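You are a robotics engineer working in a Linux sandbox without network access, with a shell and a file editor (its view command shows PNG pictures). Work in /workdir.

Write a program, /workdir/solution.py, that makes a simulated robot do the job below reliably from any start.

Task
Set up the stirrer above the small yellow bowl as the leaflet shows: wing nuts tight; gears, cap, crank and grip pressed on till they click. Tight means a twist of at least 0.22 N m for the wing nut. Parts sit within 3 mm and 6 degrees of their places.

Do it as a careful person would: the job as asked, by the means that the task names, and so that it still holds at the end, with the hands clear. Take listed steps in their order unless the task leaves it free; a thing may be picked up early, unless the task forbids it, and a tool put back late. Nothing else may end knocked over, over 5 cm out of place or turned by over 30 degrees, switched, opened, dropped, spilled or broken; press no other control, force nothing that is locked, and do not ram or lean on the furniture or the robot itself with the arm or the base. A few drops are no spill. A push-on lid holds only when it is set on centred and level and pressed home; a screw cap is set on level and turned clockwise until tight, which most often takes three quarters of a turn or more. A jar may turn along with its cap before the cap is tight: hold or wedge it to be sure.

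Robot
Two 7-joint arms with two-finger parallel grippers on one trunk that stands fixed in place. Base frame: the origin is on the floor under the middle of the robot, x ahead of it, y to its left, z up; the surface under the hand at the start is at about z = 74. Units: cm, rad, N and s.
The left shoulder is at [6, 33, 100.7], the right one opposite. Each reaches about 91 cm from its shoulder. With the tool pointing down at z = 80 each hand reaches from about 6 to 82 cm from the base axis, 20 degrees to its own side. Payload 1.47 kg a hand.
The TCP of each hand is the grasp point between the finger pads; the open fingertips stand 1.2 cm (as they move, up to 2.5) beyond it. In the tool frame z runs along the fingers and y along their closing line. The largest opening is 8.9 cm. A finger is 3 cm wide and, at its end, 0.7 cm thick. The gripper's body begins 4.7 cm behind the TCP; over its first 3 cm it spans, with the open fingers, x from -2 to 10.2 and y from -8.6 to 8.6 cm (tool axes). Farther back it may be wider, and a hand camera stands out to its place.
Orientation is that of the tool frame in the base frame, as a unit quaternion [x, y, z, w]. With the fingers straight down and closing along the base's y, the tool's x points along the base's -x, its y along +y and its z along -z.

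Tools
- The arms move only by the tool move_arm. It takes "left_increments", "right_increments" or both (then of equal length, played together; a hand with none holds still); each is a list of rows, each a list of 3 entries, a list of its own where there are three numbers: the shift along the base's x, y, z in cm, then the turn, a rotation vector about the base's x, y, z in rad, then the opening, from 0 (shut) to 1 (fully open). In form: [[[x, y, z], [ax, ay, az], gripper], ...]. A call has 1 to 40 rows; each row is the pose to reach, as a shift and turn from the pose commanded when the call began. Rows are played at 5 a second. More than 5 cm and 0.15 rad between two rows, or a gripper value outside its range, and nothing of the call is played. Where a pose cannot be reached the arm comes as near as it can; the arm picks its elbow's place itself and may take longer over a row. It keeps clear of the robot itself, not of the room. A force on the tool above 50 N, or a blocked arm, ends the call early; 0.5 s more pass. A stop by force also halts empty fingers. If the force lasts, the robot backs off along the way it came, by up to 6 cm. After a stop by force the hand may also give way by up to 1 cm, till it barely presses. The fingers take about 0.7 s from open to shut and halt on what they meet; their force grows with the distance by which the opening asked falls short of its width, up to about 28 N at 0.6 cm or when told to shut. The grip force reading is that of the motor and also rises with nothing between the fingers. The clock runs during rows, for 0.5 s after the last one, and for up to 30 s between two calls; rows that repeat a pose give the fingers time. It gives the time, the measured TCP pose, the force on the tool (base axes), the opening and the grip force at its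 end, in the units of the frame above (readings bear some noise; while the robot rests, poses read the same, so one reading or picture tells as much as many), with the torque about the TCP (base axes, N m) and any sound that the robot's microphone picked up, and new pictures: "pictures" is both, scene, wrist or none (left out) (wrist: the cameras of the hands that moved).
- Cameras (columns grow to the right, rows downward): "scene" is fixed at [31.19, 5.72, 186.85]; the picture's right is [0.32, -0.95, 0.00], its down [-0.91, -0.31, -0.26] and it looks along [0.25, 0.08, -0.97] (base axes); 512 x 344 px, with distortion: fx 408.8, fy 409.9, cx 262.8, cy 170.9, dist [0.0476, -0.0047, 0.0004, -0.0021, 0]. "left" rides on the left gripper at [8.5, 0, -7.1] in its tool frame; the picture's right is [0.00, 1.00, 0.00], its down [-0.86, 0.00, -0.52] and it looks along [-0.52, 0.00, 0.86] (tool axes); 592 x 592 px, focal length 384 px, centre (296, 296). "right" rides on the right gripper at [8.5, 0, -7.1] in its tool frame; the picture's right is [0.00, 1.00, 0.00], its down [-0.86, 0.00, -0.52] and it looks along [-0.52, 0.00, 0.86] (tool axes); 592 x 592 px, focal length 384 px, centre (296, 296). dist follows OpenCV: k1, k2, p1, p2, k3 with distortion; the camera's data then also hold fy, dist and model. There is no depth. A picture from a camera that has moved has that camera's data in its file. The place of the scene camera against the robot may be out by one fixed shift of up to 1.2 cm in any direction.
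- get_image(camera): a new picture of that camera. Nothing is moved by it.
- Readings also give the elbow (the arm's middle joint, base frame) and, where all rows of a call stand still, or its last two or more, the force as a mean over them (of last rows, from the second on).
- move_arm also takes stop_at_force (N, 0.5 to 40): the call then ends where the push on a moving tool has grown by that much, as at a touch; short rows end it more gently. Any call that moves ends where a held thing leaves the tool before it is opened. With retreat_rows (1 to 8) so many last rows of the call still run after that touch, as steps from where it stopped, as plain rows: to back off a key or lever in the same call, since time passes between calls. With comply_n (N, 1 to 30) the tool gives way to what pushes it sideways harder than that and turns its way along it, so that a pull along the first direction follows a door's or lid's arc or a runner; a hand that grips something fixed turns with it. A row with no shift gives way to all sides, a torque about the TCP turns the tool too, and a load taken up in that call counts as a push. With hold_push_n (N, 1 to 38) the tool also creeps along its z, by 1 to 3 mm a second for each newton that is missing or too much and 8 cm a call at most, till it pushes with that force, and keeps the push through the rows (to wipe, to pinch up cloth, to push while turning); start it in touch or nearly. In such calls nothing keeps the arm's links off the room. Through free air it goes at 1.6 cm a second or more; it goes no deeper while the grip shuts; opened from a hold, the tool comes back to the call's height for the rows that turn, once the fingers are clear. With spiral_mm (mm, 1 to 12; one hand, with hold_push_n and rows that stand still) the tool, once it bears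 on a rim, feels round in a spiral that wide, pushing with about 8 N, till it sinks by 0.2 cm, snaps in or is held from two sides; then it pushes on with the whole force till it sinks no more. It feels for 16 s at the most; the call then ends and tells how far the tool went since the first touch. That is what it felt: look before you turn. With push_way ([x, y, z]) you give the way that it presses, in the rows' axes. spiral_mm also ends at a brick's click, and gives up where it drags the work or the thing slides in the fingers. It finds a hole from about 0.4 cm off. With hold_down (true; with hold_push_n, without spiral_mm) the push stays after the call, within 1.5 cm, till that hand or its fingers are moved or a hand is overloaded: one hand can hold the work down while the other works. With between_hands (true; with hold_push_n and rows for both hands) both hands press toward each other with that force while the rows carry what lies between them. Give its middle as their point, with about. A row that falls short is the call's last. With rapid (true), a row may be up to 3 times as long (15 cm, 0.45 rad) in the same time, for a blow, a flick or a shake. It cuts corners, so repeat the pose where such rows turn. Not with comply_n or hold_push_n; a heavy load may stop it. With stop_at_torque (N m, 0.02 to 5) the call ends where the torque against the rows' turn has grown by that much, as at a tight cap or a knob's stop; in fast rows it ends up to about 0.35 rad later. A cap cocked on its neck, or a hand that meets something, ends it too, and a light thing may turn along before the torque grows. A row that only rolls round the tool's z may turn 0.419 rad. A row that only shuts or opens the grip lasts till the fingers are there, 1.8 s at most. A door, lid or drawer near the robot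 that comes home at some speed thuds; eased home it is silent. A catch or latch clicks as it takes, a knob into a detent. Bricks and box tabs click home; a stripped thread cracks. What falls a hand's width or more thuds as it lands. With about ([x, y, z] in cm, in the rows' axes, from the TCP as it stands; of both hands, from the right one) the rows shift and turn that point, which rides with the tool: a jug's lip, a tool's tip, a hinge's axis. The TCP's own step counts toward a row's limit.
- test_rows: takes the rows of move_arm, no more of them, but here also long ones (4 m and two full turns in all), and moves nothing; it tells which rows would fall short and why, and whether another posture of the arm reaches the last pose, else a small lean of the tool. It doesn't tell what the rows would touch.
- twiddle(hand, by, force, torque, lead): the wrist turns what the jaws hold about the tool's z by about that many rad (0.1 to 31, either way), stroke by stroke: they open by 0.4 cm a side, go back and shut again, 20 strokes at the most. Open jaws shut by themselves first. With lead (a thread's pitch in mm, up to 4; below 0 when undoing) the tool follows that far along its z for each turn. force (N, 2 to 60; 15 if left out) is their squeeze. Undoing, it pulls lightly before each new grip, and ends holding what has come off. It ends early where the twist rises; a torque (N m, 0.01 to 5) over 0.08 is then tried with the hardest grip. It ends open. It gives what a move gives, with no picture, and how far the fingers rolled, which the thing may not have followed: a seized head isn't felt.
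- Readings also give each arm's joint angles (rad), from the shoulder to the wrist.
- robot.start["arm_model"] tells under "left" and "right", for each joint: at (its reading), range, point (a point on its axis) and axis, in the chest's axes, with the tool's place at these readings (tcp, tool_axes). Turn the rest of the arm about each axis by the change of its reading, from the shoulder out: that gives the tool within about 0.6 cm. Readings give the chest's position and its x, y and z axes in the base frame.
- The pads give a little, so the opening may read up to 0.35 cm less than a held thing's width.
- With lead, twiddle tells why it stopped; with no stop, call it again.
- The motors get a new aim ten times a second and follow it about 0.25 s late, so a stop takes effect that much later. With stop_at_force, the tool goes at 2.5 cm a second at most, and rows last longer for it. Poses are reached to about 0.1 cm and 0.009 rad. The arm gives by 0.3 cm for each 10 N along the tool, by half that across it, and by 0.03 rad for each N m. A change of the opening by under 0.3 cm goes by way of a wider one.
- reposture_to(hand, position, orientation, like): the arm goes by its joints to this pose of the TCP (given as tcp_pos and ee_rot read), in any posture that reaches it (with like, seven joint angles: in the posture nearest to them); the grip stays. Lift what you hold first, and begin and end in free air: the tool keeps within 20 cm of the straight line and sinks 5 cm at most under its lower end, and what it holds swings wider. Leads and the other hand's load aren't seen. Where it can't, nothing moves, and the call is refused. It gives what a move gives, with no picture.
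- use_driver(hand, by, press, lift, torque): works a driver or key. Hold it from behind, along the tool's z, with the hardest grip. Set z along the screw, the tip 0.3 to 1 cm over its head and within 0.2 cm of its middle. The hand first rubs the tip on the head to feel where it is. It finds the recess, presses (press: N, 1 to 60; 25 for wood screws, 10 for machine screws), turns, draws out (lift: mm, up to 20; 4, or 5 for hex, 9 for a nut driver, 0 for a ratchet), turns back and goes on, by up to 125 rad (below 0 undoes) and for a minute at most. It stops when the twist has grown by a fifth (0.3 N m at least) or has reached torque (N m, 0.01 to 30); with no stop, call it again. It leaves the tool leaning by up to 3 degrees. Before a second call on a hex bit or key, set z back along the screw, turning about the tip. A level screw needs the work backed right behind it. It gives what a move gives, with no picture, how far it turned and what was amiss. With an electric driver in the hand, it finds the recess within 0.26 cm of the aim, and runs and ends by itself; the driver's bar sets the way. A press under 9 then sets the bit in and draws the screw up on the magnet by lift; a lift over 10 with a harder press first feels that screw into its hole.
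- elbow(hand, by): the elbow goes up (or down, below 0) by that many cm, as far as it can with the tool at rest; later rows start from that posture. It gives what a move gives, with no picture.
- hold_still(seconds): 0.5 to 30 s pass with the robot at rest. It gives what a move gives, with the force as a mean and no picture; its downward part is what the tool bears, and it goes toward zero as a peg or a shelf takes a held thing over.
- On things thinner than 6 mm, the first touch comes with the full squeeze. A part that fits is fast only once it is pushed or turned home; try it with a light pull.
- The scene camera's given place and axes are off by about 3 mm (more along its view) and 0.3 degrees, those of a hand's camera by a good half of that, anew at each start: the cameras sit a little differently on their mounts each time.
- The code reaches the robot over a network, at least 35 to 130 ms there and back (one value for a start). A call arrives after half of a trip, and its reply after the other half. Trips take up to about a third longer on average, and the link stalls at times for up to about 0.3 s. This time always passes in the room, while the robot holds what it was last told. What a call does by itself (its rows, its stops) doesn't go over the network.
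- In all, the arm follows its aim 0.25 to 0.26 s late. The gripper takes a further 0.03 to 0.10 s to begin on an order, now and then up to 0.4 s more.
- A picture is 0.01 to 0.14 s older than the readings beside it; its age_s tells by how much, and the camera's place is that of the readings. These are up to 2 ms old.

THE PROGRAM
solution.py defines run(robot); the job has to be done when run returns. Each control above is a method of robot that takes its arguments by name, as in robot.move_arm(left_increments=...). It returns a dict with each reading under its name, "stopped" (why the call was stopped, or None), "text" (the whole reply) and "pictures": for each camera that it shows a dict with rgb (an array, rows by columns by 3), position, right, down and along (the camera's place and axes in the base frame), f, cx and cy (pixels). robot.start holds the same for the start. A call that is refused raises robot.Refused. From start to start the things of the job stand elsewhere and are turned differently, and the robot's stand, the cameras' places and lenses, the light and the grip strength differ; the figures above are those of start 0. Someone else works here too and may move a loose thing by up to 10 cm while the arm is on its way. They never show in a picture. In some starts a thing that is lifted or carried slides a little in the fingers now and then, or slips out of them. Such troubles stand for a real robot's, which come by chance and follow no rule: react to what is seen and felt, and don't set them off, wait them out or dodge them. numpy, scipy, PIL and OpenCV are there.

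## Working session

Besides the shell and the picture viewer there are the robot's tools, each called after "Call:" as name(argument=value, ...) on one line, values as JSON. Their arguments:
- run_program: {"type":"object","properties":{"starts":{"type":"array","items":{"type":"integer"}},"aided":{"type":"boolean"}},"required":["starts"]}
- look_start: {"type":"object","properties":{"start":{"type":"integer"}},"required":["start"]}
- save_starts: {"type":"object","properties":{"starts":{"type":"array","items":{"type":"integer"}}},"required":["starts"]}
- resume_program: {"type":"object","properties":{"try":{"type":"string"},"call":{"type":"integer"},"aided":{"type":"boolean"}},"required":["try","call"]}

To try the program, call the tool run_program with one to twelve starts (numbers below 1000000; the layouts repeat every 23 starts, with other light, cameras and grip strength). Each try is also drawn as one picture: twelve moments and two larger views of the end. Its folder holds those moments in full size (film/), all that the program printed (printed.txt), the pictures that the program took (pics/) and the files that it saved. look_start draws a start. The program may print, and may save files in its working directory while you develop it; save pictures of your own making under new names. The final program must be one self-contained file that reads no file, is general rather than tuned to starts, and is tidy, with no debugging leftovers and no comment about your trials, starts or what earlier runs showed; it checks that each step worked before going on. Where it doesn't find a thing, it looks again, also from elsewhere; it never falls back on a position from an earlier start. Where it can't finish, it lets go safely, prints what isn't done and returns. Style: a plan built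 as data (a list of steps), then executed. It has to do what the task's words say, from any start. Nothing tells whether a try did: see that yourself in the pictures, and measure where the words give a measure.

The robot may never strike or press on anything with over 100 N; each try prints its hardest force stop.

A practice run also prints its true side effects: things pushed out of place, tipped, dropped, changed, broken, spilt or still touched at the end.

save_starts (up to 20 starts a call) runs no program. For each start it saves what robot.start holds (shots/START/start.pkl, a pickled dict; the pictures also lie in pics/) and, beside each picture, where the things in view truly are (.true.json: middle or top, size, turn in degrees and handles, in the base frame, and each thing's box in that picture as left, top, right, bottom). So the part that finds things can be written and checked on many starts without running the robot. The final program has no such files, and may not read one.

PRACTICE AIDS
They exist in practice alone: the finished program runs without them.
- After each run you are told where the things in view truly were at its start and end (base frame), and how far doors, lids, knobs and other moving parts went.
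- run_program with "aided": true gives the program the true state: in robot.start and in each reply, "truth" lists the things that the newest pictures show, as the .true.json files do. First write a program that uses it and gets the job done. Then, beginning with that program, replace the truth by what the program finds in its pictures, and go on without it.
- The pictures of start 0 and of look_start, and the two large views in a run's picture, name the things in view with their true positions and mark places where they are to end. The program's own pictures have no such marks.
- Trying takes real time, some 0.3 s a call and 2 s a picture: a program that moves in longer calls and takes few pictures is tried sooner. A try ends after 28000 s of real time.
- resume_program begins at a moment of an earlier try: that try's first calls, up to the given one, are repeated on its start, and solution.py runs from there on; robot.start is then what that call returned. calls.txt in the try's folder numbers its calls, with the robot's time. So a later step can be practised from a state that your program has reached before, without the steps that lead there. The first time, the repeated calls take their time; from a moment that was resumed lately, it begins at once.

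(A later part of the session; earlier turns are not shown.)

```bash
cd /workdir; cat src/40_arm.py src/50_room.py
```

```text
# ---------------------------------------------------------------- the arms

DOWN = frame(rotation=np.diag([-1.0, 1.0, -1.0]))


def pointing(yaw, pitch=0.0):
    """The tool down, pitched away from its camera, and turned; at yaw 0 the camera is on the -x side."""
    return turn(Z * yaw) @ turn(-Y * pitch) @ DOWN


class Trouble(Exception):
    """A step did not go as planned; it may be tried again."""


class Chain:
    """An arm's kinematics, for many postures at once."""

    def __init__(self, start, name):
        model = start["arm_model"][name]
        axes, origin = np.array(start["chest axes"]).T, np.array(start["chest position"])
        self.zero, self.limits = np.array(model["at"]), np.array(model["range"])
        self.points = np.array(model["point"]) @ axes.T + origin
        self.axes = np.array([unit(axes @ axis) for axis in model["axis"]])
        self.tool = frame(axes @ model["tcp"] + origin, axes @ np.array(model["tool_axes"]).T)
        self.roll_sense = np.sign(self.axes[6] @ self.tool[:3, 2])
        self.cross = [np.cross(np.eye(3), axis) for axis in self.axes]

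    def forward(self, joints):
        """Tool poses, and the place and axis of each joint."""
        rotation, offset = np.tile(np.eye(3), (len(joints), 1, 1)), np.zeros((len(joints), 3))
        points, axes = [], []
        for point, axis, cross, angle in zip(self.points, self.axes, self.cross, (joints - self.zero).T):
            points.append(rotation @ point + offset)
            axes.append(rotation @ axis)
            angle = angle[:, None, None]
            rotation = rotation @ (np.eye(3) + np.sin(angle) * cross + (1 - np.cos(angle)) * (cross @ cross))
            offset = points[-1] - rotation @ point
        poses = np.tile(np.eye(4), (len(joints), 1, 1))
        poses[:, :3, :3], poses[:, :3, 3] = rotation, offset
        return poses @ self.tool, np.stack(points, 1), np.stack(axes, 1)

    def solve(self, poses, near=None):
        """Joint angles for tool poses (elbow up, or near given angles), and which poses are in reach."""
        poses = np.reshape(poses, (-1, 4, 4))
        rest = np.tile([0, 0.1, 0, 1.9, 0, 1.3, 0], (len(poses), 1))
        wrist = poses[:, :3, 3] - 24.7 * poses[:, :3, 2] - self.points[0]
        rest[:, 0] = np.arctan2(wrist[:, 1], wrist[:, 0]) * self.axes[0, 2]
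        if near is None:
            joints = rest.copy()
            left = np.swapaxes(self.forward(joints)[0][:, :3, :3], 1, 2) @ poses[:, :3, :3]
            joints[:, 6] = self.roll_sense * np.arctan2(left[:, 1, 0] - left[:, 0, 1], left[:, 0, 0] + left[:, 1, 1])
        else:
            joints = np.array(np.broadcast_to(near, rest.shape))
        for count in range(32 if near is None else 16):
            now, points, axes = self.forward(joints)
            spin = Rotation.from_matrix(poses[:, :3, :3] @ np.swapaxes(now[:, :3, :3], 1, 2)).as_rotvec()
            miss = np.c_[(poses - now)[:, :3, 3] / 30, spin]
            columns = np.concatenate([np.cross(axes, now[:, None, :3, 3] - points) / 30, axes], 2)
            jacobian = np.swapaxes(columns, 1, 2)
            step = (rest - joints) * (0.1, 0, 0.4, 0, 0.15, 0, 0) * (near is None and count < 22)
            wanted = miss[..., None] - jacobian @ step[..., None]
            step += (columns @ np.linalg.solve(jacobian @ columns + 1e-3 * np.eye(6), wanted))[..., 0]
            joints += step / np.maximum(1, np.abs(step).max(1, keepdims=True) / 0.35)
            joints[:, :6] = np.clip(joints[:, :6], self.limits[:6, 0] + 0.1, self.limits[:6, 1] - 0.1)
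            joints[:, 3] = np.maximum(joints[:, 3], 0.6)
        if near is None:
            joints[:, 6] = wrap(joints[:, 6])
        return joints, (np.linalg.norm(miss, axis=1) < 2e-3) & (np.abs(joints[:, 6]) < self.limits[6, 1] - 0.12)


class Arm:
    """One arm with its hand and camera: its readings and its plain moves."""

    def __init__(self, robot, name):
        self.robot, self.name = robot, name
        self.chain = Chain(robot.start, name)
        self.camera_error, self.camera_offset, self.tint = np.eye(4), np.zeros(3), (0.2, -0.33)
        self.held, self.grasp = None, None
        self.shunned = []
        self.note(robot.start)
        self.opening = self.width
        self.camera_offset = View(robot.start["pictures"][name], self).tool[:3, 3] - self.pose[:3, 3]

    def note(self, reply):
        reading = {key[len(self.name) + 1:]: value for key, value in reply.items() if key.startswith(self.name)}
        self.pose = frame(reading["tcp_pos"], Rotation.from_quat(reading["ee_rot"]).as_matrix())
        self.joints, self.width = np.array(reading["joint angles"]), reading["gripper_width"]
        self.force = np.array(reading.get("mean force", reading["ft_force"]))
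        self.torque = np.array(reading["wrist_torque"])
        self.stopped, self.clicked = reply["stopped"], "click" in reply["text"].partition("heard:")[2]
        if self.held:
            self.held.pose = self.pose @ inverse(self.grasp)

    def play(self, steps, opening=None, **options):
        """Plays rows, each a shift and a turn from the present pose, with one opening in cm or one for each."""
        openings = np.broadcast_to(self.opening if opening is None else opening, len(steps))
        self.opening = openings[-1]
        rows = [[step[:3].tolist(), step[3:].tolist(), float(min(width / FULL_WIDTH, 1))]
                for step, width in zip(steps, openings)]
        self.note(self.robot.move_arm(**{self.name + "_increments": rows}, **options))

    def follow(self, poses, opening=None, **options):
        self.play([difference(pose, self.pose) for pose in poses], opening, **options)

    def glide(self, goal, pace=3.0, opening=None, rest=1, **options):
        """Goes straight to a pose, by at most pace cm a row, easing in and out."""
        step = difference(goal, self.pose)
        count = int(min(36, max(np.linalg.norm(step[:3]) / pace, np.linalg.norm(step[3:]) / 0.1))) + 1
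        shares = np.arange(1, count + 1) / count
        shares -= 0.4 * np.sin(2 * np.pi * shares) / (2 * np.pi)
        self.play(np.outer(np.r_[shares, np.ones(rest)], step), opening, **options)

    def aim(self, goal, **options):
        """Goes to a pose and takes up what is left of the way."""
        self.glide(goal, **options)
        if not self.stopped and np.linalg.norm(difference(goal, self.pose) * (1, 1, 0.5, 6, 6, 6)) > 0.07:
            self.glide(goal)

    def set_width(self, width):
        self.follow([self.pose], width)

    def swing(self, goal, joints):
        """Goes to a pose by the joints."""
        orientation = Rotation.from_matrix(goal[:3, :3]).as_quat()
        try:
            self.note(self.robot.reposture_to(hand=self.name, position=goal[:3, 3].tolist(),
                                              orientation=orientation.tolist(), like=joints.tolist()))
        except self.robot.Refused as refusal:
            raise Trouble(f"the {self.name} arm cannot go there: {refusal}") from None

    def check_way(self):
        """Raises Trouble if the last move was stopped or the load is gone."""
        if self.held and self.width < 0.3:
            raise Trouble(f"the {self.held.shape.name} slipped out")
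        if self.stopped:
            raise Trouble(f"the {self.name} arm was stopped: {self.stopped}")

    def picture(self):
        return View(self.robot.get_image(camera=self.name)["pictures"][self.name], self)


# ---------------------------------------------------------------- the room

def hand_solids(width):
    return finger_solids(round(width, 1)) + HAND_BODY


class Obstacles:
    """The table and the surfaces of some things."""

    def __init__(self, things):
        self.cloud = np.vstack([np.zeros((0, 3))] + [thing.cloud for thing in things])

    def gap(self, pose, solids, limit=3.0):
        """How far some solids at a pose stay off, up to a limit."""
        points = np.vstack([solid.points for solid in solids])
        local = apply(inverse(pose), self.cloud)
        local = local[((local > points.min(0) - limit) & (local < points.max(0) + limit)).all(1)]
        least = min(limit, apply(pose, points)[:, 2].min() - TABLE)
        for solid in solids:
            near = local[((local - solid.centre) ** 2).sum(1) < (solid.radius + least) ** 2]
            least = solid.distance(near).min(initial=least)
        return least

    def link_gap(self, joint_points):
        """How far the forearm and the wrist stay off."""
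        least = joint_points[3:, 2].min() - TABLE
        for a, b in ((joint_points[3], joint_points[4]), (joint_points[4], joint_points[6])):
            near = self.cloud[self.cloud[:, 2] > min(a[2], b[2]) - 12] - a
            along = np.clip(near @ (b - a) / ((b - a) @ (b - a)), 0, 1)
            least = np.linalg.norm(near - np.outer(along, b - a), axis=1).min(initial=least)
        return least - 6.5


def raised(pose, height):
    return shift(z=height) @ pose


class Room:
    """The two arms, what is known of the things on the table, and the ways between them."""

    def __init__(self, robot):
        self.left, self.right = self.arms = [Arm(robot, name) for name in ("left", "right")]
        self.things, self.bare = [], None
        self.feet = [Thing(POST, shift(*arm.chain.points[0][:2], TABLE)) for arm in self.arms]
        self.active = None

    def obstacles(self, *without):
        held = [arm.held for arm in self.arms]
        return Obstacles(thing for thing in self.things + self.feet if thing not in without and thing not in held)

    def gaps(self, arm, postures, obstacles):
        """How far the arm, its hand and its load stay off in each posture."""
        poses, points, _ = arm.chain.forward(postures)
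        for pose, joint_points in zip(poses, points):
            gap = min(obstacles.gap(pose, hand_solids(arm.width)), obstacles.link_gap(joint_points))
            if arm.held:
                shape = arm.held.shape
                gap = min(gap, obstacles.gap(pose @ inverse(arm.grasp), shape.solids + shape.wires))
            yield gap

    def overhead(self, arm, pose, joints, level):
        """A pose at a level above another, drawn toward the shoulder if need be, with its joints."""
        height = max(level - pose[2, 3], 0)
        if height < 1:
            return pose, joints
        inward = unit((arm.chain.points[0] - pose[:3, 3]) * (1, 1, 0))
        poses = [frame(height * (Z + share * inward)) @ pose for share in (0, 0.4, 0.8, 1.2)]
        postures, within = arm.chain.solve(poses, near=joints)
        return (poses[within.argmax()], postures[within.argmax()]) if within.any() else (pose, joints)

    def travel(self, arm, goal, joints):
        """Takes the hand to a pose, over whatever stands in the way."""
        self.use(arm)
        obstacles = self.obstacles()
        wanted = min(2.5, *self.gaps(arm, np.array([arm.joints, joints]), obstacles))
        ways = []
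        for level in min(arm.pose[2, 3], goal[2, 3]) + np.arange(0, 40, 4):
            start, first = self.overhead(arm, arm.pose, arm.joints, level)
            end, last = self.overhead(arm, goal, joints, level)
            count = int(np.abs(last - first)[:6].sum() * 20 + abs(last - first)[6] * 4) + 2
            legs = np.vstack([np.linspace(arm.joints, first, 6), np.linspace(last, joints, 6)])
            spare = min(min(self.gaps(arm, legs, obstacles)) - wanted + 0.5,
                        min(self.gaps(arm, np.linspace(first, last, count), obstacles)) - 2.5)
            ways.append((spare, start, end, last))
            if spare >= 0:
                break
        spare, start, end, last = max(ways, key=lambda way: way[0])
        if spare < -2:
            raise Trouble("there is no clear way")
        if start is not arm.pose:
            arm.glide(start, rest=0)
            arm.check_way()
        arm.swing(end, last)
        arm.check_way()
        if end is not goal:
            arm.glide(goal)
            arm.check_way()

    def use(self, arm):
        """Makes room for an arm by parking the other."""
        previous, self.active = self.active, arm
        if previous not in (None, arm):
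            self.active = previous
            self.park(previous)
            self.active = arm

    def park(self, arm):
        side = 1 if arm is self.left else -1
        pose = frame((30, 60 * side, TABLE + 34)) @ pointing(np.pi + side * 0.8)
        self.travel(arm, pose, arm.chain.solve(pose)[0][0])

    def look(self, arm, target, distance, yaw=None, pitch=-0.4, floor=TABLE):
        """A picture of a point from about that far, if the arm can take one."""
        options = list(itertools.product(np.arange(12) * np.pi / 6, (-0.5, -0.3, -0.1, 0.1), (0, 4, 8)))
        poses = [frame(target) @ pointing(y, p) @ frame(-MOUNT[:3, 3] - MOUNT[:3, 2] * (distance + more))
                 for y, p, more in options]
        postures, within = arm.chain.solve(poses)
        costs = [(0.3 * abs(joints[6] - arm.joints[6]) if yaw is None else abs(wrap(y - yaw)))
                 + 3 * abs(p - pitch) + 0.05 * more for (y, p, more), joints in zip(options, postures)]
        obstacles = self.obstacles()
        for k in np.argsort(costs):
            if within[k] and poses[k][2, 3] >= floor and min(self.gaps(arm, postures[[k]], obstacles)) > 2.9:
                self.travel(arm, poses[k], postures[k])
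                return arm.picture()
        return None

    def nearest_arm(self, point):
        return min(self.arms, key=lambda arm: np.linalg.norm(arm.chain.points[0] - point))

    def allowed(self, point):
        """Whether a loose part may lie at a point: near the base, and not behind the leaflet's face."""
        ahead, aside, _ = apply(inverse(self.leaflet.pose), point)
        x, y, _ = np.abs(point - self.base.pose[:3, 3])
        return x < 42 and y < 72 and not (ahead > 0 and abs(aside) < 21)

    def survey(self):
        """Looks over the table, and finds the things on it and the cameras' errors."""
        for arm in self.arms:
            arm.glide(raised(arm.pose, TABLE + 36 - arm.pose[2, 3]), rest=0)
        self.active = self.right
        high = TABLE + 30
        views = [self.look(self.left, (55, 20, TABLE), 48, 0.5, -0.3, high)]
        self.base = find_large(BASE, views, (55, 20), (25, 25))
        self.things = [self.base]
        middle = self.base.pose[:3, 3]
        for x, y, yaw, pitch in SURVEY:
            arm = self.left if y > 0 else self.right
            views.append(self.look(arm, middle + (x, y, 0), 40, yaw, pitch, high))
        views = [view for view in views if view]
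        fit([], views, (), (16, 12, 8, 5, 3, 2), arms=self.arms)
        fit([self.base], views, (), (8, 5, 4, 3, 2, 2))
        if self.base.pose[1, 0] < 0:
            self.base.pose = self.base.pose @ turn(Z * np.pi)
        for shape, offset, span, yaws in LARGE:
            self.things.append(find_large(shape, views, middle[:2] + offset, span, self.things, yaws))
        self.leaflet = self.things[1]
        wanted = [shape for shape in LOOSE for _ in range(shape.count)]
        self.things += find_small(wanted, views, self.things, self.allowed)
        fit(self.things, views, self.things, (4, 3, 2, 2), arms=self.arms)
        self.chart_table(views)
        self.trace("survey", views)

    def chart_table(self, views):
        """Notes where the views show bare table, or table with a part on it."""
        grid = np.stack([*np.meshgrid(np.arange(29, 100), np.arange(-90, 110)), np.full((200, 71), TABLE)], -1)
        wood = sum(view.sample(np.pad(view.colours["wood"][2:-2, 2:-2], 2), view.project(grid)) for view in views) > 0
        parts = Obstacles(thing for thing in self.things if thing.shape.holds)
        covered = cKDTree(parts.cloud[:, :2]).query(grid[..., :2])[0] < 2
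        self.bare = cKDTree(grid[wood | covered][:, :2])

    def is_table(self, points):
        return np.mean(self.bare.query(points[:, :2])[0] < 1) > 0.97

    def two_looks(self, spot):
        """Pictures of a spot from two sides."""
        for arm in self.active, self.nearest_arm(spot):
            first = np.linalg.norm(arm.chain.points[0] - spot) < 80 and self.look(arm, spot, 32, floor=TABLE + 20)
            if first:
                second = self.look(arm, spot, 32, yaw_of(arm.pose @ DOWN) + 1.6, floor=TABLE + 20)
                return [first, second] if second else [first]
        return []

    def find_near(self, shape, spot):
        """Looks for a thing round a spot; returns it, or None."""
        views = self.two_looks(np.r_[spot[:2], TABLE])
        self.trace("search", views)
        if not views:
            return None
        if shape.colour:
            return next(iter(find_small([shape], views, self.things, self.allowed)), None)
        others = [thing for thing in self.things if thing.shape is not shape and not (shape is BASE and thing.carrier)]
        thing = find_large(shape, views, spot[:2], (16, 16), others)
        return thing if edge_match([thing], views, others) > 0.3 else None

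    def search(self, shape, spots):
        """Looks for a missing thing round one spot after another."""
        for spot in spots:
            thing = self.find_near(shape, spot)
            if thing:
                self.things.append(thing)
                return

    def search_table(self, shape):
        side = -1 if shape in (BOWL, WHITE, RED) else 1
        self.search(shape, [self.base.pose[:3, 3] + (x, side * y, 0) for x, y in SEARCH])


SEARCH = ((-10, -25), (15, -25), (15, -50), (-10, -50), (-16, 0), (14, 4), (15, 30), (-10, 30), (5, 52))
SURVEY = ((-12, 2, QUARTER, -0.3), (12, 10, np.pi, -0.5), (14, 38, np.pi, -0.5), (-10, 36, -QUARTER, -0.3),
          (-14, -44, -QUARTER, -0.3), (12, -44, np.pi, -0.5), (12, -18, np.pi, -0.5), (-14, -18, QUARTER, -0.3))
LARGE = ((LEAFLET, (18, 0), (14, 14), np.arange(-0.2, 0.21, 0.02)), (BOWL, (-8, 30), (25, 30), None),
         (BRIDGE, (0, 0), (35, 25), None), (RACK, (5, 30), (16, 16), None), (STRIP, (0, -32), (16, 16), None))
```

```bash
cd /workdir; cat src/60_grasps.py src/80_plan.py; cat dev/x_trace.py dev/x_1.py dev/build.sh dev/ed.py
```

```text
# ---------------------------------------------------------------- choosing grasps

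TILTS = [0.0] + [side * tilt for tilt in (0.2, 0.4, 0.6, 0.8, 1.0, 1.25, 1.5, 1.8, 2.1) for side in (1, -1)]
HOVER = 9.0


def spins(period):
    return [turn(Z * angle) for angle in np.arange(0, 2 * np.pi - 0.01, period or np.pi / 12)]


def steepness(pose):
    """The angle between the fingers and the plumb line."""
    return math.acos(np.clip(-pose[2, 2], -1, 1))


def levelled(thing):
    """The pose of a thing; if it is round and lies, rolled so that its y is level."""
    axis = thing.pose[:3, 2]
    if thing.shape.period or axis[2] > 0.99:
        return thing.pose
    across = unit(np.cross(Z, axis))
    return frame(thing.pose[:3, 3], np.array([np.cross(across, axis), across, axis]).T)


def grasp_on(hold, tilt):
    """The tool's pose, in a thing's frame, at which the pads' lowest corner meets the hold's low end."""
    rise = 1.5 * (abs(math.cos(tilt)) + abs(math.sin(tilt)))
    return hold.pose @ shift(z=rise) @ pointing(0, tilt) @ shift(z=1.5 - tip_reach(hold.width))


def off_table(pose, width):
    """A tool pose, lifted in the plane of the pads as far as the fingertips need."""
    fingers = finger_solids(round(width, 1)) + finger_solids(round(min(width + 1.4, FULL_WIDTH), 1))
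    lowest = min(apply(pose, solid.points)[:, 2].min() for solid in fingers)
    upward = Z - pose[2, 1] * pose[:3, 1]
    return frame(upward / upward[2] * max(TABLE + 0.2 - lowest, 0)) @ pose


def bite(hold, grasp):
    """How long a piece of the hold lies between the pads."""
    line = apply(inverse(grasp) @ hold.pose, np.outer(np.linspace(0, hold.length, 40), Z))
    depth = tip_reach(hold.width) - line[:, 2]
    return hold.length * np.mean((np.abs(line[:, 0]) < 1.5) & (depth > -0.01) & (depth < 4))


@dataclass
class Reach:
    """One way for a hand to come to a thing or to a place."""

    cost: float
    pose: np.ndarray
    hover: np.ndarray
    joints: np.ndarray
    opening: float
    spin: np.ndarray        # the move that shows no change in the thing and that this way takes for granted


def awkwardness(arm, pose):
    """The cost of a tool pose: for leaning, for reaching across, and for being like one that failed."""
    across = max(-pose[1, 3] * np.sign(arm.chain.points[0, 1]) - 15, 0)
    failures = sum(np.linalg.norm(difference(pose, failed) * (1, 1, 1, 12, 12, 12)) < 4 for failed in arm.shunned)
    return steepness(pose) ** 2 + 3 * pose[2, 1] ** 2 + 0.002 * across ** 2 + 0.7 * failures


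def best_reach(arm, options, width, around, everything):
    """The best Reach among options of (spin, poses from the innermost to the hover), or None."""
    options = [(spin, poses) for spin, poses in options if np.linalg.norm(poses[0][:3, 3] - arm.chain.points[0]) < 92]
    if not options:
        return None
    inner, within = arm.chain.solve([poses[0] for _, poses in options])
    options, inner = list(itertools.compress(options, within)), inner[within]
    if not options:
        return None
    outer, within = arm.chain.solve([poses[-1] for _, poses in options], near=inner)
    within &= np.maximum(np.abs(inner[:, 6]), np.abs(outer[:, 6])) < 2.75
    costs = ([awkwardness(arm, poses[0]) for _, poses in options] + 0.04 * np.abs(outer - arm.joints).max(1)
             + 0.03 * np.abs(outer[:, 6]) + np.maximum(1 - np.minimum(inner[:, 3], outer[:, 3]), 0))
    best = None
    for k in sorted(np.flatnonzero(within), key=lambda k: costs[k]):
        if best and best.cost <= costs[k]:
            break
        spin, poses = options[k]
        if min(map(everything.link_gap, arm.chain.forward(np.array([inner[k], outer[k]]))[1])) < 1:
            continue
        for spare in (2.0, 1.4, 0.8):
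            opening = min(width + spare, FULL_WIDTH)
            if everything.gap(poses[0], hand_solids(opening), 0.1) < 0.08:
                continue
            gap = min(around.gap(raised(pose, 0.8), hand_solids(opening), 1.0) for pose in poses)
            cost = costs[k] + 1.5 * (1 - gap) ** 2 + 0.15 * (2 - spare) ** 2
            if gap > 0.15 and (not best or cost < best.cost):
                best = Reach(cost, poses[0], poses[-1], outer[k], opening, spin)
            if gap > 0.9:
                break
    return best


@dataclass
class Place:
    """Where a thing is to go, and how it gets there from above."""

    pose: np.ndarray
    period: float           # the turns about its z that are as good; 0 for any
    depth: float = 0.0      # how far it sinks after its first possible touch
    drop: float = 0.0       # how far above its seat it may be let go
    tilt: float = 3.0       # the greatest angle of the fingers to its z


@dataclass
class Pick:
    """One way for an arm to take a thing."""

    arm: Arm
    hold: Hold
    grasp: np.ndarray       # the tool's pose in the thing's frame
    reach: Reach

    @property
    def cost(self):
        return self.reach.cost + self.hold.cost


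def pick_at(arm, thing, hold, tilt, around):
    """The best Pick by one arm at one hold and tilt, or None."""
    pose, moves, options = levelled(thing), spins(thing.shape.period), []
    if thing.shape.flip is not None:
        moves += [thing.shape.flip @ spin for spin in moves]
    for spin in moves:
        tool = pose @ spin @ grasp_on(hold, tilt)
        if steepness(tool) < 1.15 and abs(tool[2, 1]) < 0.56:
            tool = off_table(tool, hold.width)
            if bite(hold, inverse(pose @ spin) @ tool) > min(0.6 * hold.length, 1.2):
                options.append((spin, [tool @ shift(z=-back) for back in (0, 2, 5, HOVER)]))
    everything = Obstacles([thing])
    if options and everything.gap(options[0][1][0], finger_solids(round(hold.width + 0.5, 1)), 0.1) < -0.1:
        return None
    everything.cloud = np.vstack([everything.cloud, around.cloud])
    reach = best_reach(arm, options, hold.width, around, everything)
    return reach and Pick(arm, hold, inverse(pose @ reach.spin) @ reach.pose, reach)


def picks(arms, thing, around, most_tilt=3.0):
    """The ways to take a thing, the straightest first."""
    for tilt, hold, arm in itertools.product(TILTS, thing.shape.holds, arms):
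        pick = abs(tilt) <= most_tilt and pick_at(arm, thing, hold, tilt, around)
        if pick:
            yield pick


def reach_place(arm, place, width, grasp, around):
    heights = np.linspace(place.drop, place.depth + 4.5, 4)
    tools = [(spin, place.pose @ spin @ grasp) for spin in spins(place.period)]
    options = [(spin, [raised(tool, height) for height in heights]) for spin, tool in tools if steepness(tool) < 1.65]
    return best_reach(arm, options, width, around, around)


def best_pick(candidates, place, around, good=0.0):
    """The Pick that brings a thing to a place at the least cost, or at a good one, with that cost."""
    least, best = np.inf, None
    for pick in candidates:
        lean = steepness(place.pose @ pick.grasp) ** 2 if place.pose[2, 2] > 0.99 else 0.0
        if least < lean + 0.3 or least < good:
            break
        put = pick.cost + lean < least and reach_place(pick.arm, place, pick.hold.width, pick.grasp, around)
        if put and pick.cost + put.cost < least:
            least, best = pick.cost + put.cost, pick
    return least, best


def make_plan():
    """The leaflet's steps in their order; x runs along the base toward the robot's left."""
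    sides = (("left", ROD_SPREAD), ("right", -ROD_SPREAD))
    plan, level = [Step("bowl", BOWL, "base", shift(z=PLATE_TOP), 1.5)], PLATE_TOP
    for shape, height in ((PILLAR, 8.15), (CLAMP, 1.0), (SPACER, 2.2)):
        plan += [Step(f"{side} {shape.name}", shape, "base", shift(x, 0, level) @ turn(Z * np.pi * (x > 0)),
                      ROD_TOP - level, stop=1.0 if shape is PILLAR else 0.0) for side, x in sides]
        level += height
    plan.append(Step("bridge", BRIDGE, "base", shift(z=level), ROD_TOP - level))
    level += 1.2
    plan += [Step(f"{side} wing nut", NUT, "base", shift(x, 0, level), ROD_TOP - level, "screw", 0.75)
             for side, x in sides]
    return plan + [
        Step("white beater", WHITE, "bridge", shift(BEATER_SPREAD, 0, 1.2), 11.1),
        Step("red beater", RED, "bridge", shift(-BEATER_SPREAD, 0, 1.2), 11.1),
        Step("left gear", GEAR, "white beater", shift(z=1.5), 3.0, "press", 0.5),
        Step("right gear", GEAR, "red beater", shift(z=1.5), 3.9, "press", 0.5),
        Step("crank", CRANK, "red beater", shift(z=3.5) @ turn(Z * np.pi), 1.9, "press", 0.5),
        Step("cap", CAP, "white beater", shift(z=3.5), 1.0, "press", 0.5),
        Step("grip", GRIP, "crank", shift(CRANK_THROW, 0, 2.8), 1.45, "press", 0.5)]


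import pickle,time,re,traceback,os
LOG=open('log.txt','w',buffering=1); SHOTS=[]; STATE={'clock':0,'step':'','calls':0}
ALL={s.name:s for s in (BASE,RACK,STRIP,LEAFLET,BOWL,BRIDGE,POST)+LOOSE}
def f(v,n=2): return '['+' '.join(f'{x:.{n}f}' for x in np.ravel(v))+']'
def dd(a,b):
    d=difference(a,b); return f(d[:3])+f(np.degrees(d[3:]),1)
def log(*a): print(f"{STATE['clock']:5.0f}",*a,file=LOG)
class Counted:
    def __init__(s,r): s._r=r; s.start=r.start; s.Refused=r.Refused
    def __getattr__(s,n):
        def call(**k):
            STATE['calls']+=1; return getattr(s._r,n)(**k)
        return call
_note=Arm.note
def note(self,reply):
    _note(self,reply); STATE['clock']=reply['clock']
    STATE.setdefault('keys',set(reply)); new=set(reply)-STATE['keys']
    STATE["keys"]|=new
    extra=[l for l in reply['text'].split('\n') if not re.match(r'(clock|left_|right_|chest|stopped in|\w+ joints allow)',l) and l.strip()]
    st=re.sub(r'; the commanded.*|\(\w+ hand\)|stopped in ','',reply['stopped'] or '').replace('the force on the tool changed by as much as was asked','force')
    if extra or st: log('      ~',st,'|',' / '.join(extra)[:200])
Arm.note=note
_vi=View.__init__
def vi(self,picture,arm):
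    _vi(self,picture,arm); self.raw=picture
View.__init__=vi
def trace(self,tag,thing=None,view=None,before=None,pick=None,direct=None):
    route=pick
    if thing is None: return log(tag)
    if tag in('survey','search'):
        k=STATE[tag]=STATE.get(tag,0)+1
        pickle.dump([dict(v.raw,hand=v.arm.name,tag='s',width=v.width,offset=v.arm.camera_offset) for v in thing],open('views.pkl' if tag=='survey' and k==1 else f'{tag}{k}.pkl','wb'))
        pickle.dump({a.name:a.camera_offset for a in self.arms},open('offsets.pkl','wb'))
        return log(tag,len(self.things),[dd(a.camera_error,np.eye(4)) for a in self.arms] if tag=='survey' else '')
    arm=self.active; s=f'{tag} {thing.shape.name}'
    if route: s+=f' {route.arm.name} direct={direct} hold {thing.shape.holds.index(route.hold)} cost {route.cost:.2f} steep {steepness(route.reach.pose):.2f} open {route.reach.opening:.1f} at {f(thing.pose[:3,3],1)}'
    if before is not None: s+=' d'+dd(thing.pose,before)
    if view:
        v=view; O=[t for t in self.things if np.linalg.norm(t.pose-thing.pose)>0 and not(t.shape in(thing.shape,) or t.shape.tips is thing.shape)]
        s+=f' edge {edge_match([thing],[v],O):.2f}'+(f' col {colour_match(thing,v):.2f}' if thing.shape.colour else '')
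        if not hasattr(v,'number'):
            v.number=STATE['n']=STATE.get('n',0)+1; cv2.imwrite(f'v{v.number:03d}.png',v.rgb.astype(np.uint8)[...,::-1])
        s+=f' #{v.number}'
        name=thing.shape.name if thing.shape.name!='tips' else 'tips '+[n for n,x in ALL.items() if x.tips is thing.shape][0]
        SHOTS.append(dict(tag=tag,step=STATE['step'],n=v.number,shape=name,pose=thing.pose,before=before,cam={k:x for k,x in v.raw.items() if k!='rgb'},hand=v.arm.name,err=v.arm.camera_error,width=v.width,tool=arm.pose,tint=v.arm.tint,things=[(t.shape.name,t.pose) for t in self.things]))
        pickle.dump(SHOTS,open('shots.pkl','wb'))
    elif not route: s+=f' w {arm.width:.2f} F{f(arm.force,1)} T{f(arm.torque)} j7 {arm.joints[6]:.2f}'
    log('  ',s)
Room.trace=trace
class Saver(pickle.Pickler):
    def persistent_id(s,o):
        if isinstance(o,Counted): return ('robot',)
        if isinstance(o,list) and o and isinstance(o[0],Step): return ('plan',)
        if isinstance(o,Shape): return ('shape',o.name)
        if isinstance(o,type) and o.__name__ in('Worker','Arm','Chain','Thing'): return ('class',o.__name__)
def checkpoint(w,k):
    with open(f'cp{k:02d}.pkl','wb') as o: Saver(o).dump((w,STATE['calls']))
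    log(f'== cp{k:02d} call',STATE['calls'],STATE['step'])
def restore(path,robot):
    class Loader(pickle.Unpickler):
        def persistent_load(s,p): return robot if p[0]=='robot' else make_plan() if p[0]=='plan' else ALL[p[1]] if p[0]=='shape' else globals()[p[1]]
    w,STATE['calls']=Loader(open(path,'rb')).load()
    for a in w.arms:
        a.chain.roll_sense=np.sign(a.chain.axes[6]@a.chain.tool[:3,2]); a.opening=a.width; a.__dict__.setdefault('shunned',[])
    w.__dict__.setdefault('plan',make_plan()); w.__dict__.setdefault('cleared',[]); w.feet=[Thing(POST, shift(*arm.chain.points[0][:2], TABLE)) for arm in w.arms]
    return w
Arm.trace=lambda self,d: log('        aim',f(d[:3]),f(np.degrees(d[3:]),1))
def run(robot):
    robot=Counted(robot); first=0
    if RESUME: w=restore(f'/workdir/runs/{RESUME[0]}/cp{RESUME[1]:02d}.pkl',robot); first=RESUME[1]; pickle.dump({a.name:a.camera_offset for a in w.arms},open('offsets.pkl','wb'))
    else: w=Worker(robot,make_plan()); w.survey(); w.mounted['base']=w.base
    for k,step in list(enumerate(w.plan))[first:LAST]:
        STATE['step']=step.name; checkpoint(w,k)
        try:
            if not w.perform(step): print('not done',step.name); break
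        except Exception as e:
            log('!!',traceback.format_exc()[-700:]); print(step.name,repr(e)); break
    else: w.park(w.active)
#!/bin/bash
# build.sh [run step [last]] : dev build
cd /workdir; { cat src/*.py; if [ -n "$1" ] && [ "$1" != - ]; then echo "RESUME=('$1',$2)"; else echo "RESUME=None"; fi; echo "LAST=${3:-99}"; cat dev/x_trace.py dev/x_1.py; } > solution.py
python -m pyflakes solution.py 2>/dev/null | head; python -c "import ast;ast.parse(open('/workdir/solution.py').read())"
def sub(path,old,new,count=1):
    path='/workdir/'+path; s=open(path).read(); assert old in s,(path,old); open(path,'w').write(s.replace(old,new,count))
def between(path,a,b,new):
    path='/workdir/'+path; s=open(path).read(); i=s.index(a); j=s.index(b,i) if b else len(s); open(path,'w').write(s[:i]+new+s[j:])
```

```bash
cd /workdir; cat src/70_work.py
```

```text
# ---------------------------------------------------------------- the work

@dataclass(eq=False)
class Step:
    """One part of the leaflet and its place on a part mounted before."""

    name: str
    shape: Shape
    carrier: str
    seat: np.ndarray        # its pose in the carrier's frame
    depth: float            # how far it slides down to get there
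    finish: str = "set"     # "set", "screw" or "press"
    stop: float = 0.0       # how far above its seat the sliding ends


STILL = [np.zeros(6)]
DOWNWARD = [0, 0, -1]
THREAD_PITCH, NUT_TORQUE = 0.125, 0.33


def nearest_spin(pose, like):
    """A pose turned about its own z to be as like another as it can."""
    left = pose[:3, :3].T @ like[:3, :3]
    return pose @ turn(Z * math.atan2(left[1, 0] - left[0, 1], left[0, 0] + left[1, 1]))


def refit(thing, view, others, prior, reaches=(8, 6, 4, 3, 2, 2)):
    """The thing as a view shows it."""
    trial = Thing(thing.shape, thing.pose)
    fit([trial], [view], [other for other in others if other is not thing], reaches, [prior])
    if not thing.shape.period:
        trial.pose = nearest_spin(trial.pose, thing.pose)
    return trial


class Worker(Room):
    """Takes parts and mounts them."""

    def __init__(self, robot, plan):
        super().__init__(robot)
        self.plan, self.mounted, self.cleared = plan, {}, []

    def loose(self, shape=None):
        return [thing for thing in self.things if thing.shape.holds and not thing.carrier and shape in (None, thing.shape)]

    def place_for(self, step):
        period = 0.0 if step.finish == "screw" else step.shape.period
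        tilt = {"set": 1.6, "press": 0.8, "screw": 0.0}[step.finish]
        drop = step.stop if step.finish == "set" else 0.0
        return Place(self.planned(step.carrier).pose @ step.seat, period, step.depth, drop, tilt)

    def planned(self, name):
        """A part as it is mounted, or as it will be."""
        if name in self.mounted:
            return self.mounted[name]
        step = next(step for step in self.plan if step.name == name)
        return Thing(step.shape, self.planned(step.carrier).pose @ step.seat)

    def next_step(self, shape):
        return next((step for step in self.plan if step.shape is shape and step.name not in self.mounted), None)

    def site(self, step):
        """What stays on the table, and the stirrer as it will stand before a step."""
        fixtures = [thing for thing in self.things if not thing.shape.holds] + self.feet
        return fixtures + [self.planned(earlier.name) for earlier in self.plan[:self.plan.index(step)]]

    def resting_places(self, thing, rest):
        """Free places on the table where a thing could be put down, the handiest first."""
        others = [other for other in self.things if other is not thing] + self.site(self.plan[-1])
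        shape, tree = thing.shape, cKDTree(Obstacles(others).cloud[:, :2])
        spots = corners(np.arange(32, 72, 3), np.arange(-60, 76, 3), (TABLE,))
        reaches = np.array([np.linalg.norm((spots - arm.chain.points[0])[:, :2], axis=1) for arm in self.arms])
        clear = tree.query(spots[:, :2])[0]
        far = reaches.max(0) if self.nearest_arm(thing.heart) is self.right else np.abs(reaches[0] - 46) + 50
        upright, tried = not shape.period and rest == (0, 0), []
        for k in np.argsort(np.maximum(far, 58) - 2 * np.minimum(clear, 10)):
            if clear[k] < 4 or any(np.linalg.norm(spots[k] - spot) < 7 for spot in tried):
                continue
            for yaw in [0] if upright else np.arange(0, shape.period or 2 * np.pi, np.pi / 4):
                pose = resting(shape, rest, yaw, spots[k, :2])
                points = apply(pose, shape.cloud)
                if tree.query(points[:, :2])[0].min() > 2.5 and self.is_table(np.vstack([points, spots[k] + circle(3, 0)])):
                    tried.append(spots[k])
                    yield Place(pose, shape.period)

    def plan_move(self, part):
        """A Pick and a resting place, if possible one from which the part can be mounted; or None."""
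        around, step = self.obstacles(part), self.next_step(part.shape)
        candidates = sorted(picks(self.arms, part, around), key=lambda pick: pick.cost)
        place, later, fallback = self.place_for(step), Obstacles(self.site(step)), None
        present = min(part.shape.rests, key=lambda rest: np.linalg.norm(resting(part.shape, rest, 0)[2, :3] - levelled(part)[2, :3]))
        for rest in dict.fromkeys([part.shape.rests[0], present]) if candidates else ():
            for stop in itertools.islice(self.resting_places(part, rest), 24):
                pick = best_pick(candidates[:16], stop, around, 2.5)[1]
                if pick:
                    fallback = fallback or (pick, stop)
                    onward = picks(self.arms, Thing(part.shape, stop.pose), around, place.tilt)
                    if best_pick(onward, place, later, 3.0)[0] < 3.0:
                        return pick, stop
        return fallback

    def lying_on(self, part):
        """The loose things that lie on a part."""
        tree = cKDTree(part.cloud)
        for other in self.loose():
            gaps, nearest = tree.query(other.cloud)
            rise = (other.cloud - part.cloud[nearest])[gaps < 0.7, 2]
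            if other is not part and len(rise) and rise.mean() > 0.15:
                yield other

    def in_the_way(self, part):
        """A loose thing without which a part could be taken, or None."""
        tree = cKDTree(part.cloud)
        near = sorted(self.loose(), key=lambda other: tree.query(other.cloud)[0].min())[1:4]
        return next((other for other in near if any(picks(self.arms, part, self.obstacles(part, other)))), None)

    def move_aside(self, part, patience=2):
        """Puts a part in a handier place, after whatever keeps it from being taken."""
        move = self.plan_move(part)
        if move:
            self.trace("route", part, pick=move[0], direct=False)
            self.take(move[0], part)
            return self.put_down(move[0].arm, move[1])
        other = patience and self.in_the_way(part)
        if not other:
            raise Trouble(f"there is no way to take the {part.shape.name}")
        self.move_aside(other, patience - 1)

    def forget(self, part):
        """Gives up what was known of a part, and looks for it round where it was."""
        self.things.remove(part)
        self.search(part.shape, [part.heart])

    def take(self, pick, part):
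        arm, hold, reach = pick.arm, pick.hold, pick.reach
        part.pose = levelled(part) @ reach.spin
        arm.shunned.append(reach.pose)
        self.travel(arm, reach.hover, reach.joints)
        if arm.width < 6:
            arm.set_width(FULL_WIDTH)
        view, others = arm.picture(), [thing for thing in self.things if thing is not part]
        seen = refit(part, view, others, lying_prior(part), (10, 7, 5, 3, 2))
        self.trace("hover", seen, view, part.pose)
        if match(seen, [view], others) < 0.35:
            self.forget(part)
            raise Trouble(f"the {part.shape.name} is not where it was")
        part.pose = seen.pose
        goal = off_table(part.pose @ pick.grasp, hold.width)
        arm.aim(goal @ shift(z=-3.2), opening=reach.opening)
        arm.glide(goal, pace=0.5, stop_at_force=5)
        if not arm.stopped:
            arm.set_width(0)
        self.trace("closed", part)
        if arm.stopped or arm.width < 0.2 or abs(arm.width + 0.1 - hold.width) > 0.5 or not self.anchor(arm, part, hold):
            arm.set_width(reach.opening)
            arm.glide(reach.hover, pace=1.5)
            arm.set_width(FULL_WIDTH)
            self.forget(part)
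            raise Trouble(f"the fingers missed the {part.shape.name}")
        arm.glide(raised(arm.pose, 7), pace=1.5)
        arm.check_way()
        arm.shunned.pop()

    def anchor(self, arm, part, hold):
        """Measures how the fingers have closed on a part that still lies; whether it is there."""
        middle = apply(inverse(arm.pose) @ part.pose @ hold.pose, Z * hold.length / 2)
        part.pose = frame(-middle[1] * arm.pose[:3, 1]) @ part.pose
        firm = lying_prior(part) is FLAT and part.shape is not BOWL and abs(arm.pose[2, 1]) < 0.1
        spreads = (0.1, 0.1, 0.01, 0.003, 0.003, 0.05) if firm else (0.15, 0.15, 0.1, 0.03, 0.03, 0.05)
        view, others = arm.picture(), [thing for thing in self.things if thing is not part]
        seen = refit(part, view, others, stiffness(spreads, lever=apply(arm.pose, middle) - part.pose[:3, 3]))
        self.trace("anchor", seen, view, part.pose)
        if edge_match([seen], [view], others) > 0.2:
            part.pose = seen.pose
            arm.held, arm.grasp = part, inverse(part.pose) @ arm.pose
        return arm.held is part

    def follow_slide(self, arm, view):
        """Takes account of how the held part has moved in the fingers."""
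        part = arm.held
        pads = apply(arm.pose, Z * (tip_reach(arm.width) - 1))
        spreads = (0.3, 0.1, 0.3, 0.1, 0.1, 0.02) if part.shape is BOWL else (0.1, 0.02, 0.4, 0.003, 0.1, 0.01)
        prior = stiffness(spreads, arm.pose[:3, :3], pads - part.pose[:3, 3])
        seen = refit(part, view, (), prior, (16, 12, 8, 6, 4, 3, 2))
        self.trace("held", seen, view, part.pose)
        if np.abs(apply(seen.pose, part.shape.points) - apply(part.pose, part.shape.points)).max() > 0.15:
            part.pose, arm.grasp = seen.pose, inverse(seen.pose) @ arm.pose

    def refit_carrier(self, thing, view):
        """Fits a thing that takes other parts."""
        if thing.shape.tips:
            spreads = (0.04, 0.04, 0.002, 0.0002, 0.0002, 0.003) if thing is self.base else (
                0.1, 0.1, 0.005, 0.001, 0.001, 0.05)
            seen = refit(Thing(thing.shape.tips, thing.pose), view, [t for t in self.things if t is not thing],
                         stiffness(spreads), (6, 4, 3, 2, 2))
        else:
            seen = refit(thing, view, self.things, stiffness((0.05, 0.05, 0.01, 0.001, 0.001, 0.004)), (4, 3, 2, 2))
        self.trace("carrier", seen, view, thing.pose)
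        self.move_along(thing, seen.pose)

    def move_along(self, thing, pose):
        """Gives a thing a new pose, and moves what it carries with it."""
        change = pose @ inverse(thing.pose)
        for other in self.things:
            carrier = other
            while carrier and carrier is not thing:
                carrier = carrier.carrier
            if carrier:
                other.pose = change @ other.pose

    def find_base_again(self):
        base = self.find_near(BASE, self.base.pose[:3, 3])
        if not base:
            raise Trouble("the base is not in sight")
        self.move_along(self.base, base.pose @ turn(Z * np.pi * (base.pose[:3, 0] @ self.base.pose[:3, 0] < 0)))

    def bring(self, arm, place):
        """Carries what the hand holds to above a place, and looks there."""
        reach = reach_place(arm, place, arm.width, arm.grasp, self.obstacles())
        if not reach:
            raise Trouble("the place is out of reach")
        arm.shunned.append(reach.pose)
        self.travel(arm, reach.hover, reach.joints)
        arm.shunned.pop()
        view = arm.picture()
        self.follow_slide(arm, view)
        return reach, view

    def let_go(self, arm, opening, height):
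        arm.held = None
        arm.set_width(opening)
        back = arm.pose @ shift(z=-2.5)
        arm.glide(back, pace=1.0, rest=0)
        arm.glide(raised(back, height), opening=FULL_WIDTH)

    def put_down(self, arm, place):
        part = arm.held
        reach, _ = self.bring(arm, place)
        goal = place.pose @ reach.spin @ arm.grasp
        arm.glide(raised(goal, 1))
        arm.glide(raised(goal, -0.3), pace=0.2, stop_at_force=3)
        self.trace("down", part, None, place.pose @ reach.spin)
        self.let_go(arm, reach.opening, 6)
        part.pose = place.pose @ reach.spin

    def slide_on(self, arm, step, seat):
        """Lowers the held part toward its seat, and feels for the way on wherever it bears on a rim."""
        def height():
            return arm.held.pose[2, 3] - seat[2, 3]

        spirals = [4, 2, 2]
        while height() > step.stop + 0.2:
            start = height()
            slow = [level for level in np.arange(start - 0.15, step.stop - 0.15, -0.15)
                    if not step.stop + 0.6 < level < step.depth - 1.7]
            levels = sorted([*slow, *np.arange(step.stop + 2, min(start, step.depth - 2), 2)], reverse=True)
            arm.play([np.r_[0, 0, level - start, 0, 0, 0] for level in levels], stop_at_force=5)
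            self.trace("sunk", arm.held, None, seat)
            if start - height() < 0.1:
                if not spirals:
                    raise Trouble(f"the {step.name} does not go on")
                arm.play(STILL * 3, hold_push_n=8, spiral_mm=spirals.pop(0), push_way=DOWNWARD)
                self.trace("spiral", arm.held, None, seat)

    def press(self, arm, seat):
        for force in (10, 18, 26, 34):
            arm.play(STILL * 8, hold_push_n=force, push_way=DOWNWARD)
            self.trace(f"pressed {force}", arm.held, None, seat)
            if arm.clicked:
                return

    def screw(self, arm, seat):
        """Turns the nut down in half turns till the twist says that it is tight."""
        nut, height = arm.held, arm.held.pose[2, 3] - seat[2, 3]

        def round_rod(pose, angles):
            return [seat @ turn(Z * angle) @ inverse(seat) @ pose for angle in angles]

        for _ in range(20):
            stroke = np.clip(2.0 - arm.chain.roll_sense * arm.joints[6], 0.2, np.pi)
            arm.follow(round_rod(arm.pose, np.linspace(0, -stroke, 24)[1:]), hold_push_n=3, stop_at_torque=NUT_TORQUE)
            self.trace("stroke", nut, None, seat)
            if arm.stopped and "torque" in arm.stopped:
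                return
            arm.held = None
            arm.set_width(5.6)
            height = max(height - THREAD_PITCH * stroke / (2 * np.pi), 0)
            nut.pose = nearest_spin(raised(seat, height), nut.pose)
            centred_tool = nearest_spin(nut.pose @ grasp_on(NUT.holds[0], 0), arm.pose)
            arm.follow(round_rod(centred_tool, [*np.linspace(0, np.pi, 9), np.pi, np.pi]), [5.6] * 10 + [0], rapid=True)
            arm.held, arm.grasp = nut, inverse(nut.pose) @ arm.pose
            self.trace("regrip", nut, None, seat)
        raise Trouble("the nut does not get tight")

    def mount(self, arm, step):
        part, carrier = arm.held, self.mounted[step.carrier]
        reach, view = self.bring(arm, self.place_for(step))
        self.trace(f"standing {edge_match(self.mounted.values(), [view], self.things):.2f}", part)
        if edge_match(self.mounted.values(), [view], self.things) < 0.15:
            self.find_base_again()
            reach, view = self.bring(arm, self.place_for(step))
        self.refit_carrier(carrier, view)
        seat = carrier.pose @ step.seat @ reach.spin
        arm.aim(raised(seat @ arm.grasp, step.depth + 0.4))
        self.trace("above", part, None, raised(seat, step.depth + 0.4))
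        self.slide_on(arm, step, seat)
        if step.finish == "press":
            self.press(arm, seat)
        if step.finish == "screw":
            self.screw(arm, seat)
        self.let_go(arm, reach.opening, max(step.depth, 5))
        part.pose = nearest_spin(seat, part.pose) if step.finish == "screw" else carrier.pose @ step.seat
        self.confirm(arm, step, part)

    def confirm(self, arm, step, part):
        """Looks whether a part sits in its place."""
        view, others = arm.picture(), [thing for thing in self.things if thing is not part]
        seen = refit(part, view, others, stiffness((0.1, 0.1, 0.1, 0.005, 0.005, 0.1)))
        self.trace("mounted", seen, view, part.pose)
        part.carrier, self.mounted[step.name] = self.mounted[step.carrier], part
        for thing in part, part.carrier:
            if thing.shape.tips:
                self.refit_carrier(thing, view)

    def free_hands(self):
        """Puts down whatever a hand still holds after a trouble, or looks for what it has lost."""
        arm = self.active
        part = arm.held
        if part and arm.width < 0.3:
            arm.held = None
            arm.glide(raised(arm.pose, 4), opening=FULL_WIDTH)
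            self.forget(part)
        elif part:
            around = self.obstacles()
            arm.glide(raised(arm.pose, max(TABLE + 19 - part.cloud[:, 2].min(), 0)), pace=1.5)
            for rest in part.shape.rests:
                for stop in itertools.islice(self.resting_places(part, rest), 24):
                    if reach_place(arm, stop, arm.width, arm.grasp, around):
                        return self.put_down(arm, stop)
            raise Trouble(f"there is no place for the {part.shape.name}")

    def advance(self, step):
        """Mounts a step's part, or does the next thing that is needed for that."""
        if not self.loose(step.shape):
            self.search_table(step.shape)
        place, parts = self.place_for(step), self.loose(step.shape)
        if not parts:
            raise Trouble(f"no {step.shape.name} is in sight")
        seat = cKDTree(apply(place.pose, step.shape.cloud))
        blockers = [other for other in self.loose() if other not in parts and seat.query(other.cloud)[0].min() < 0.7]
        free = [part for part in parts if not any(self.lying_on(part))]
        if blockers or not free:
            return self.move_aside(blockers[0] if blockers else next(self.lying_on(parts[0])))
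        routes = []
        for part in free:
            around = self.obstacles(part)
            routes.append((*best_pick(picks(self.arms, part, around, place.tilt), place, around), part))
        cost, pick, part = min(routes, key=lambda route: route[0])
        if not pick:
            return self.move_aside(part)
        self.trace(f"route {cost:.1f}", part, pick=pick, direct=True)
        self.take(pick, part)
        self.mount(pick.arm, step)

    def clear_site(self):
        """Moves one part that lies where the stirrer goes or would be shut in by it; whether there was one."""
        stirrer = cKDTree(Obstacles(self.planned(step.name) for step in self.plan).cloud)
        for part in self.loose():
            site = Obstacles(self.site(self.next_step(part.shape)))
            if part.shape is not BOWL and (stirrer.query(part.cloud)[0].min() < 1.0 or not any(
                    pick.cost < 2.5 for pick in picks(self.arms, part, site))) and part not in self.cleared:
                self.cleared.append(part)
                self.move_aside(part)
                return True
        return False

    def perform(self, step):
        """Works at a step till it is done; whether it is."""
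        for _ in range(10):
            try:
                self.free_hands()
                if step is self.plan[0] and self.clear_site():
                    continue
                self.advance(step)
            except Trouble as trouble:
                print(f"{step.name}: {trouble}")
                self.trace(f"!! {trouble}")
            if step.name in self.mounted:
                return True
        return False
```

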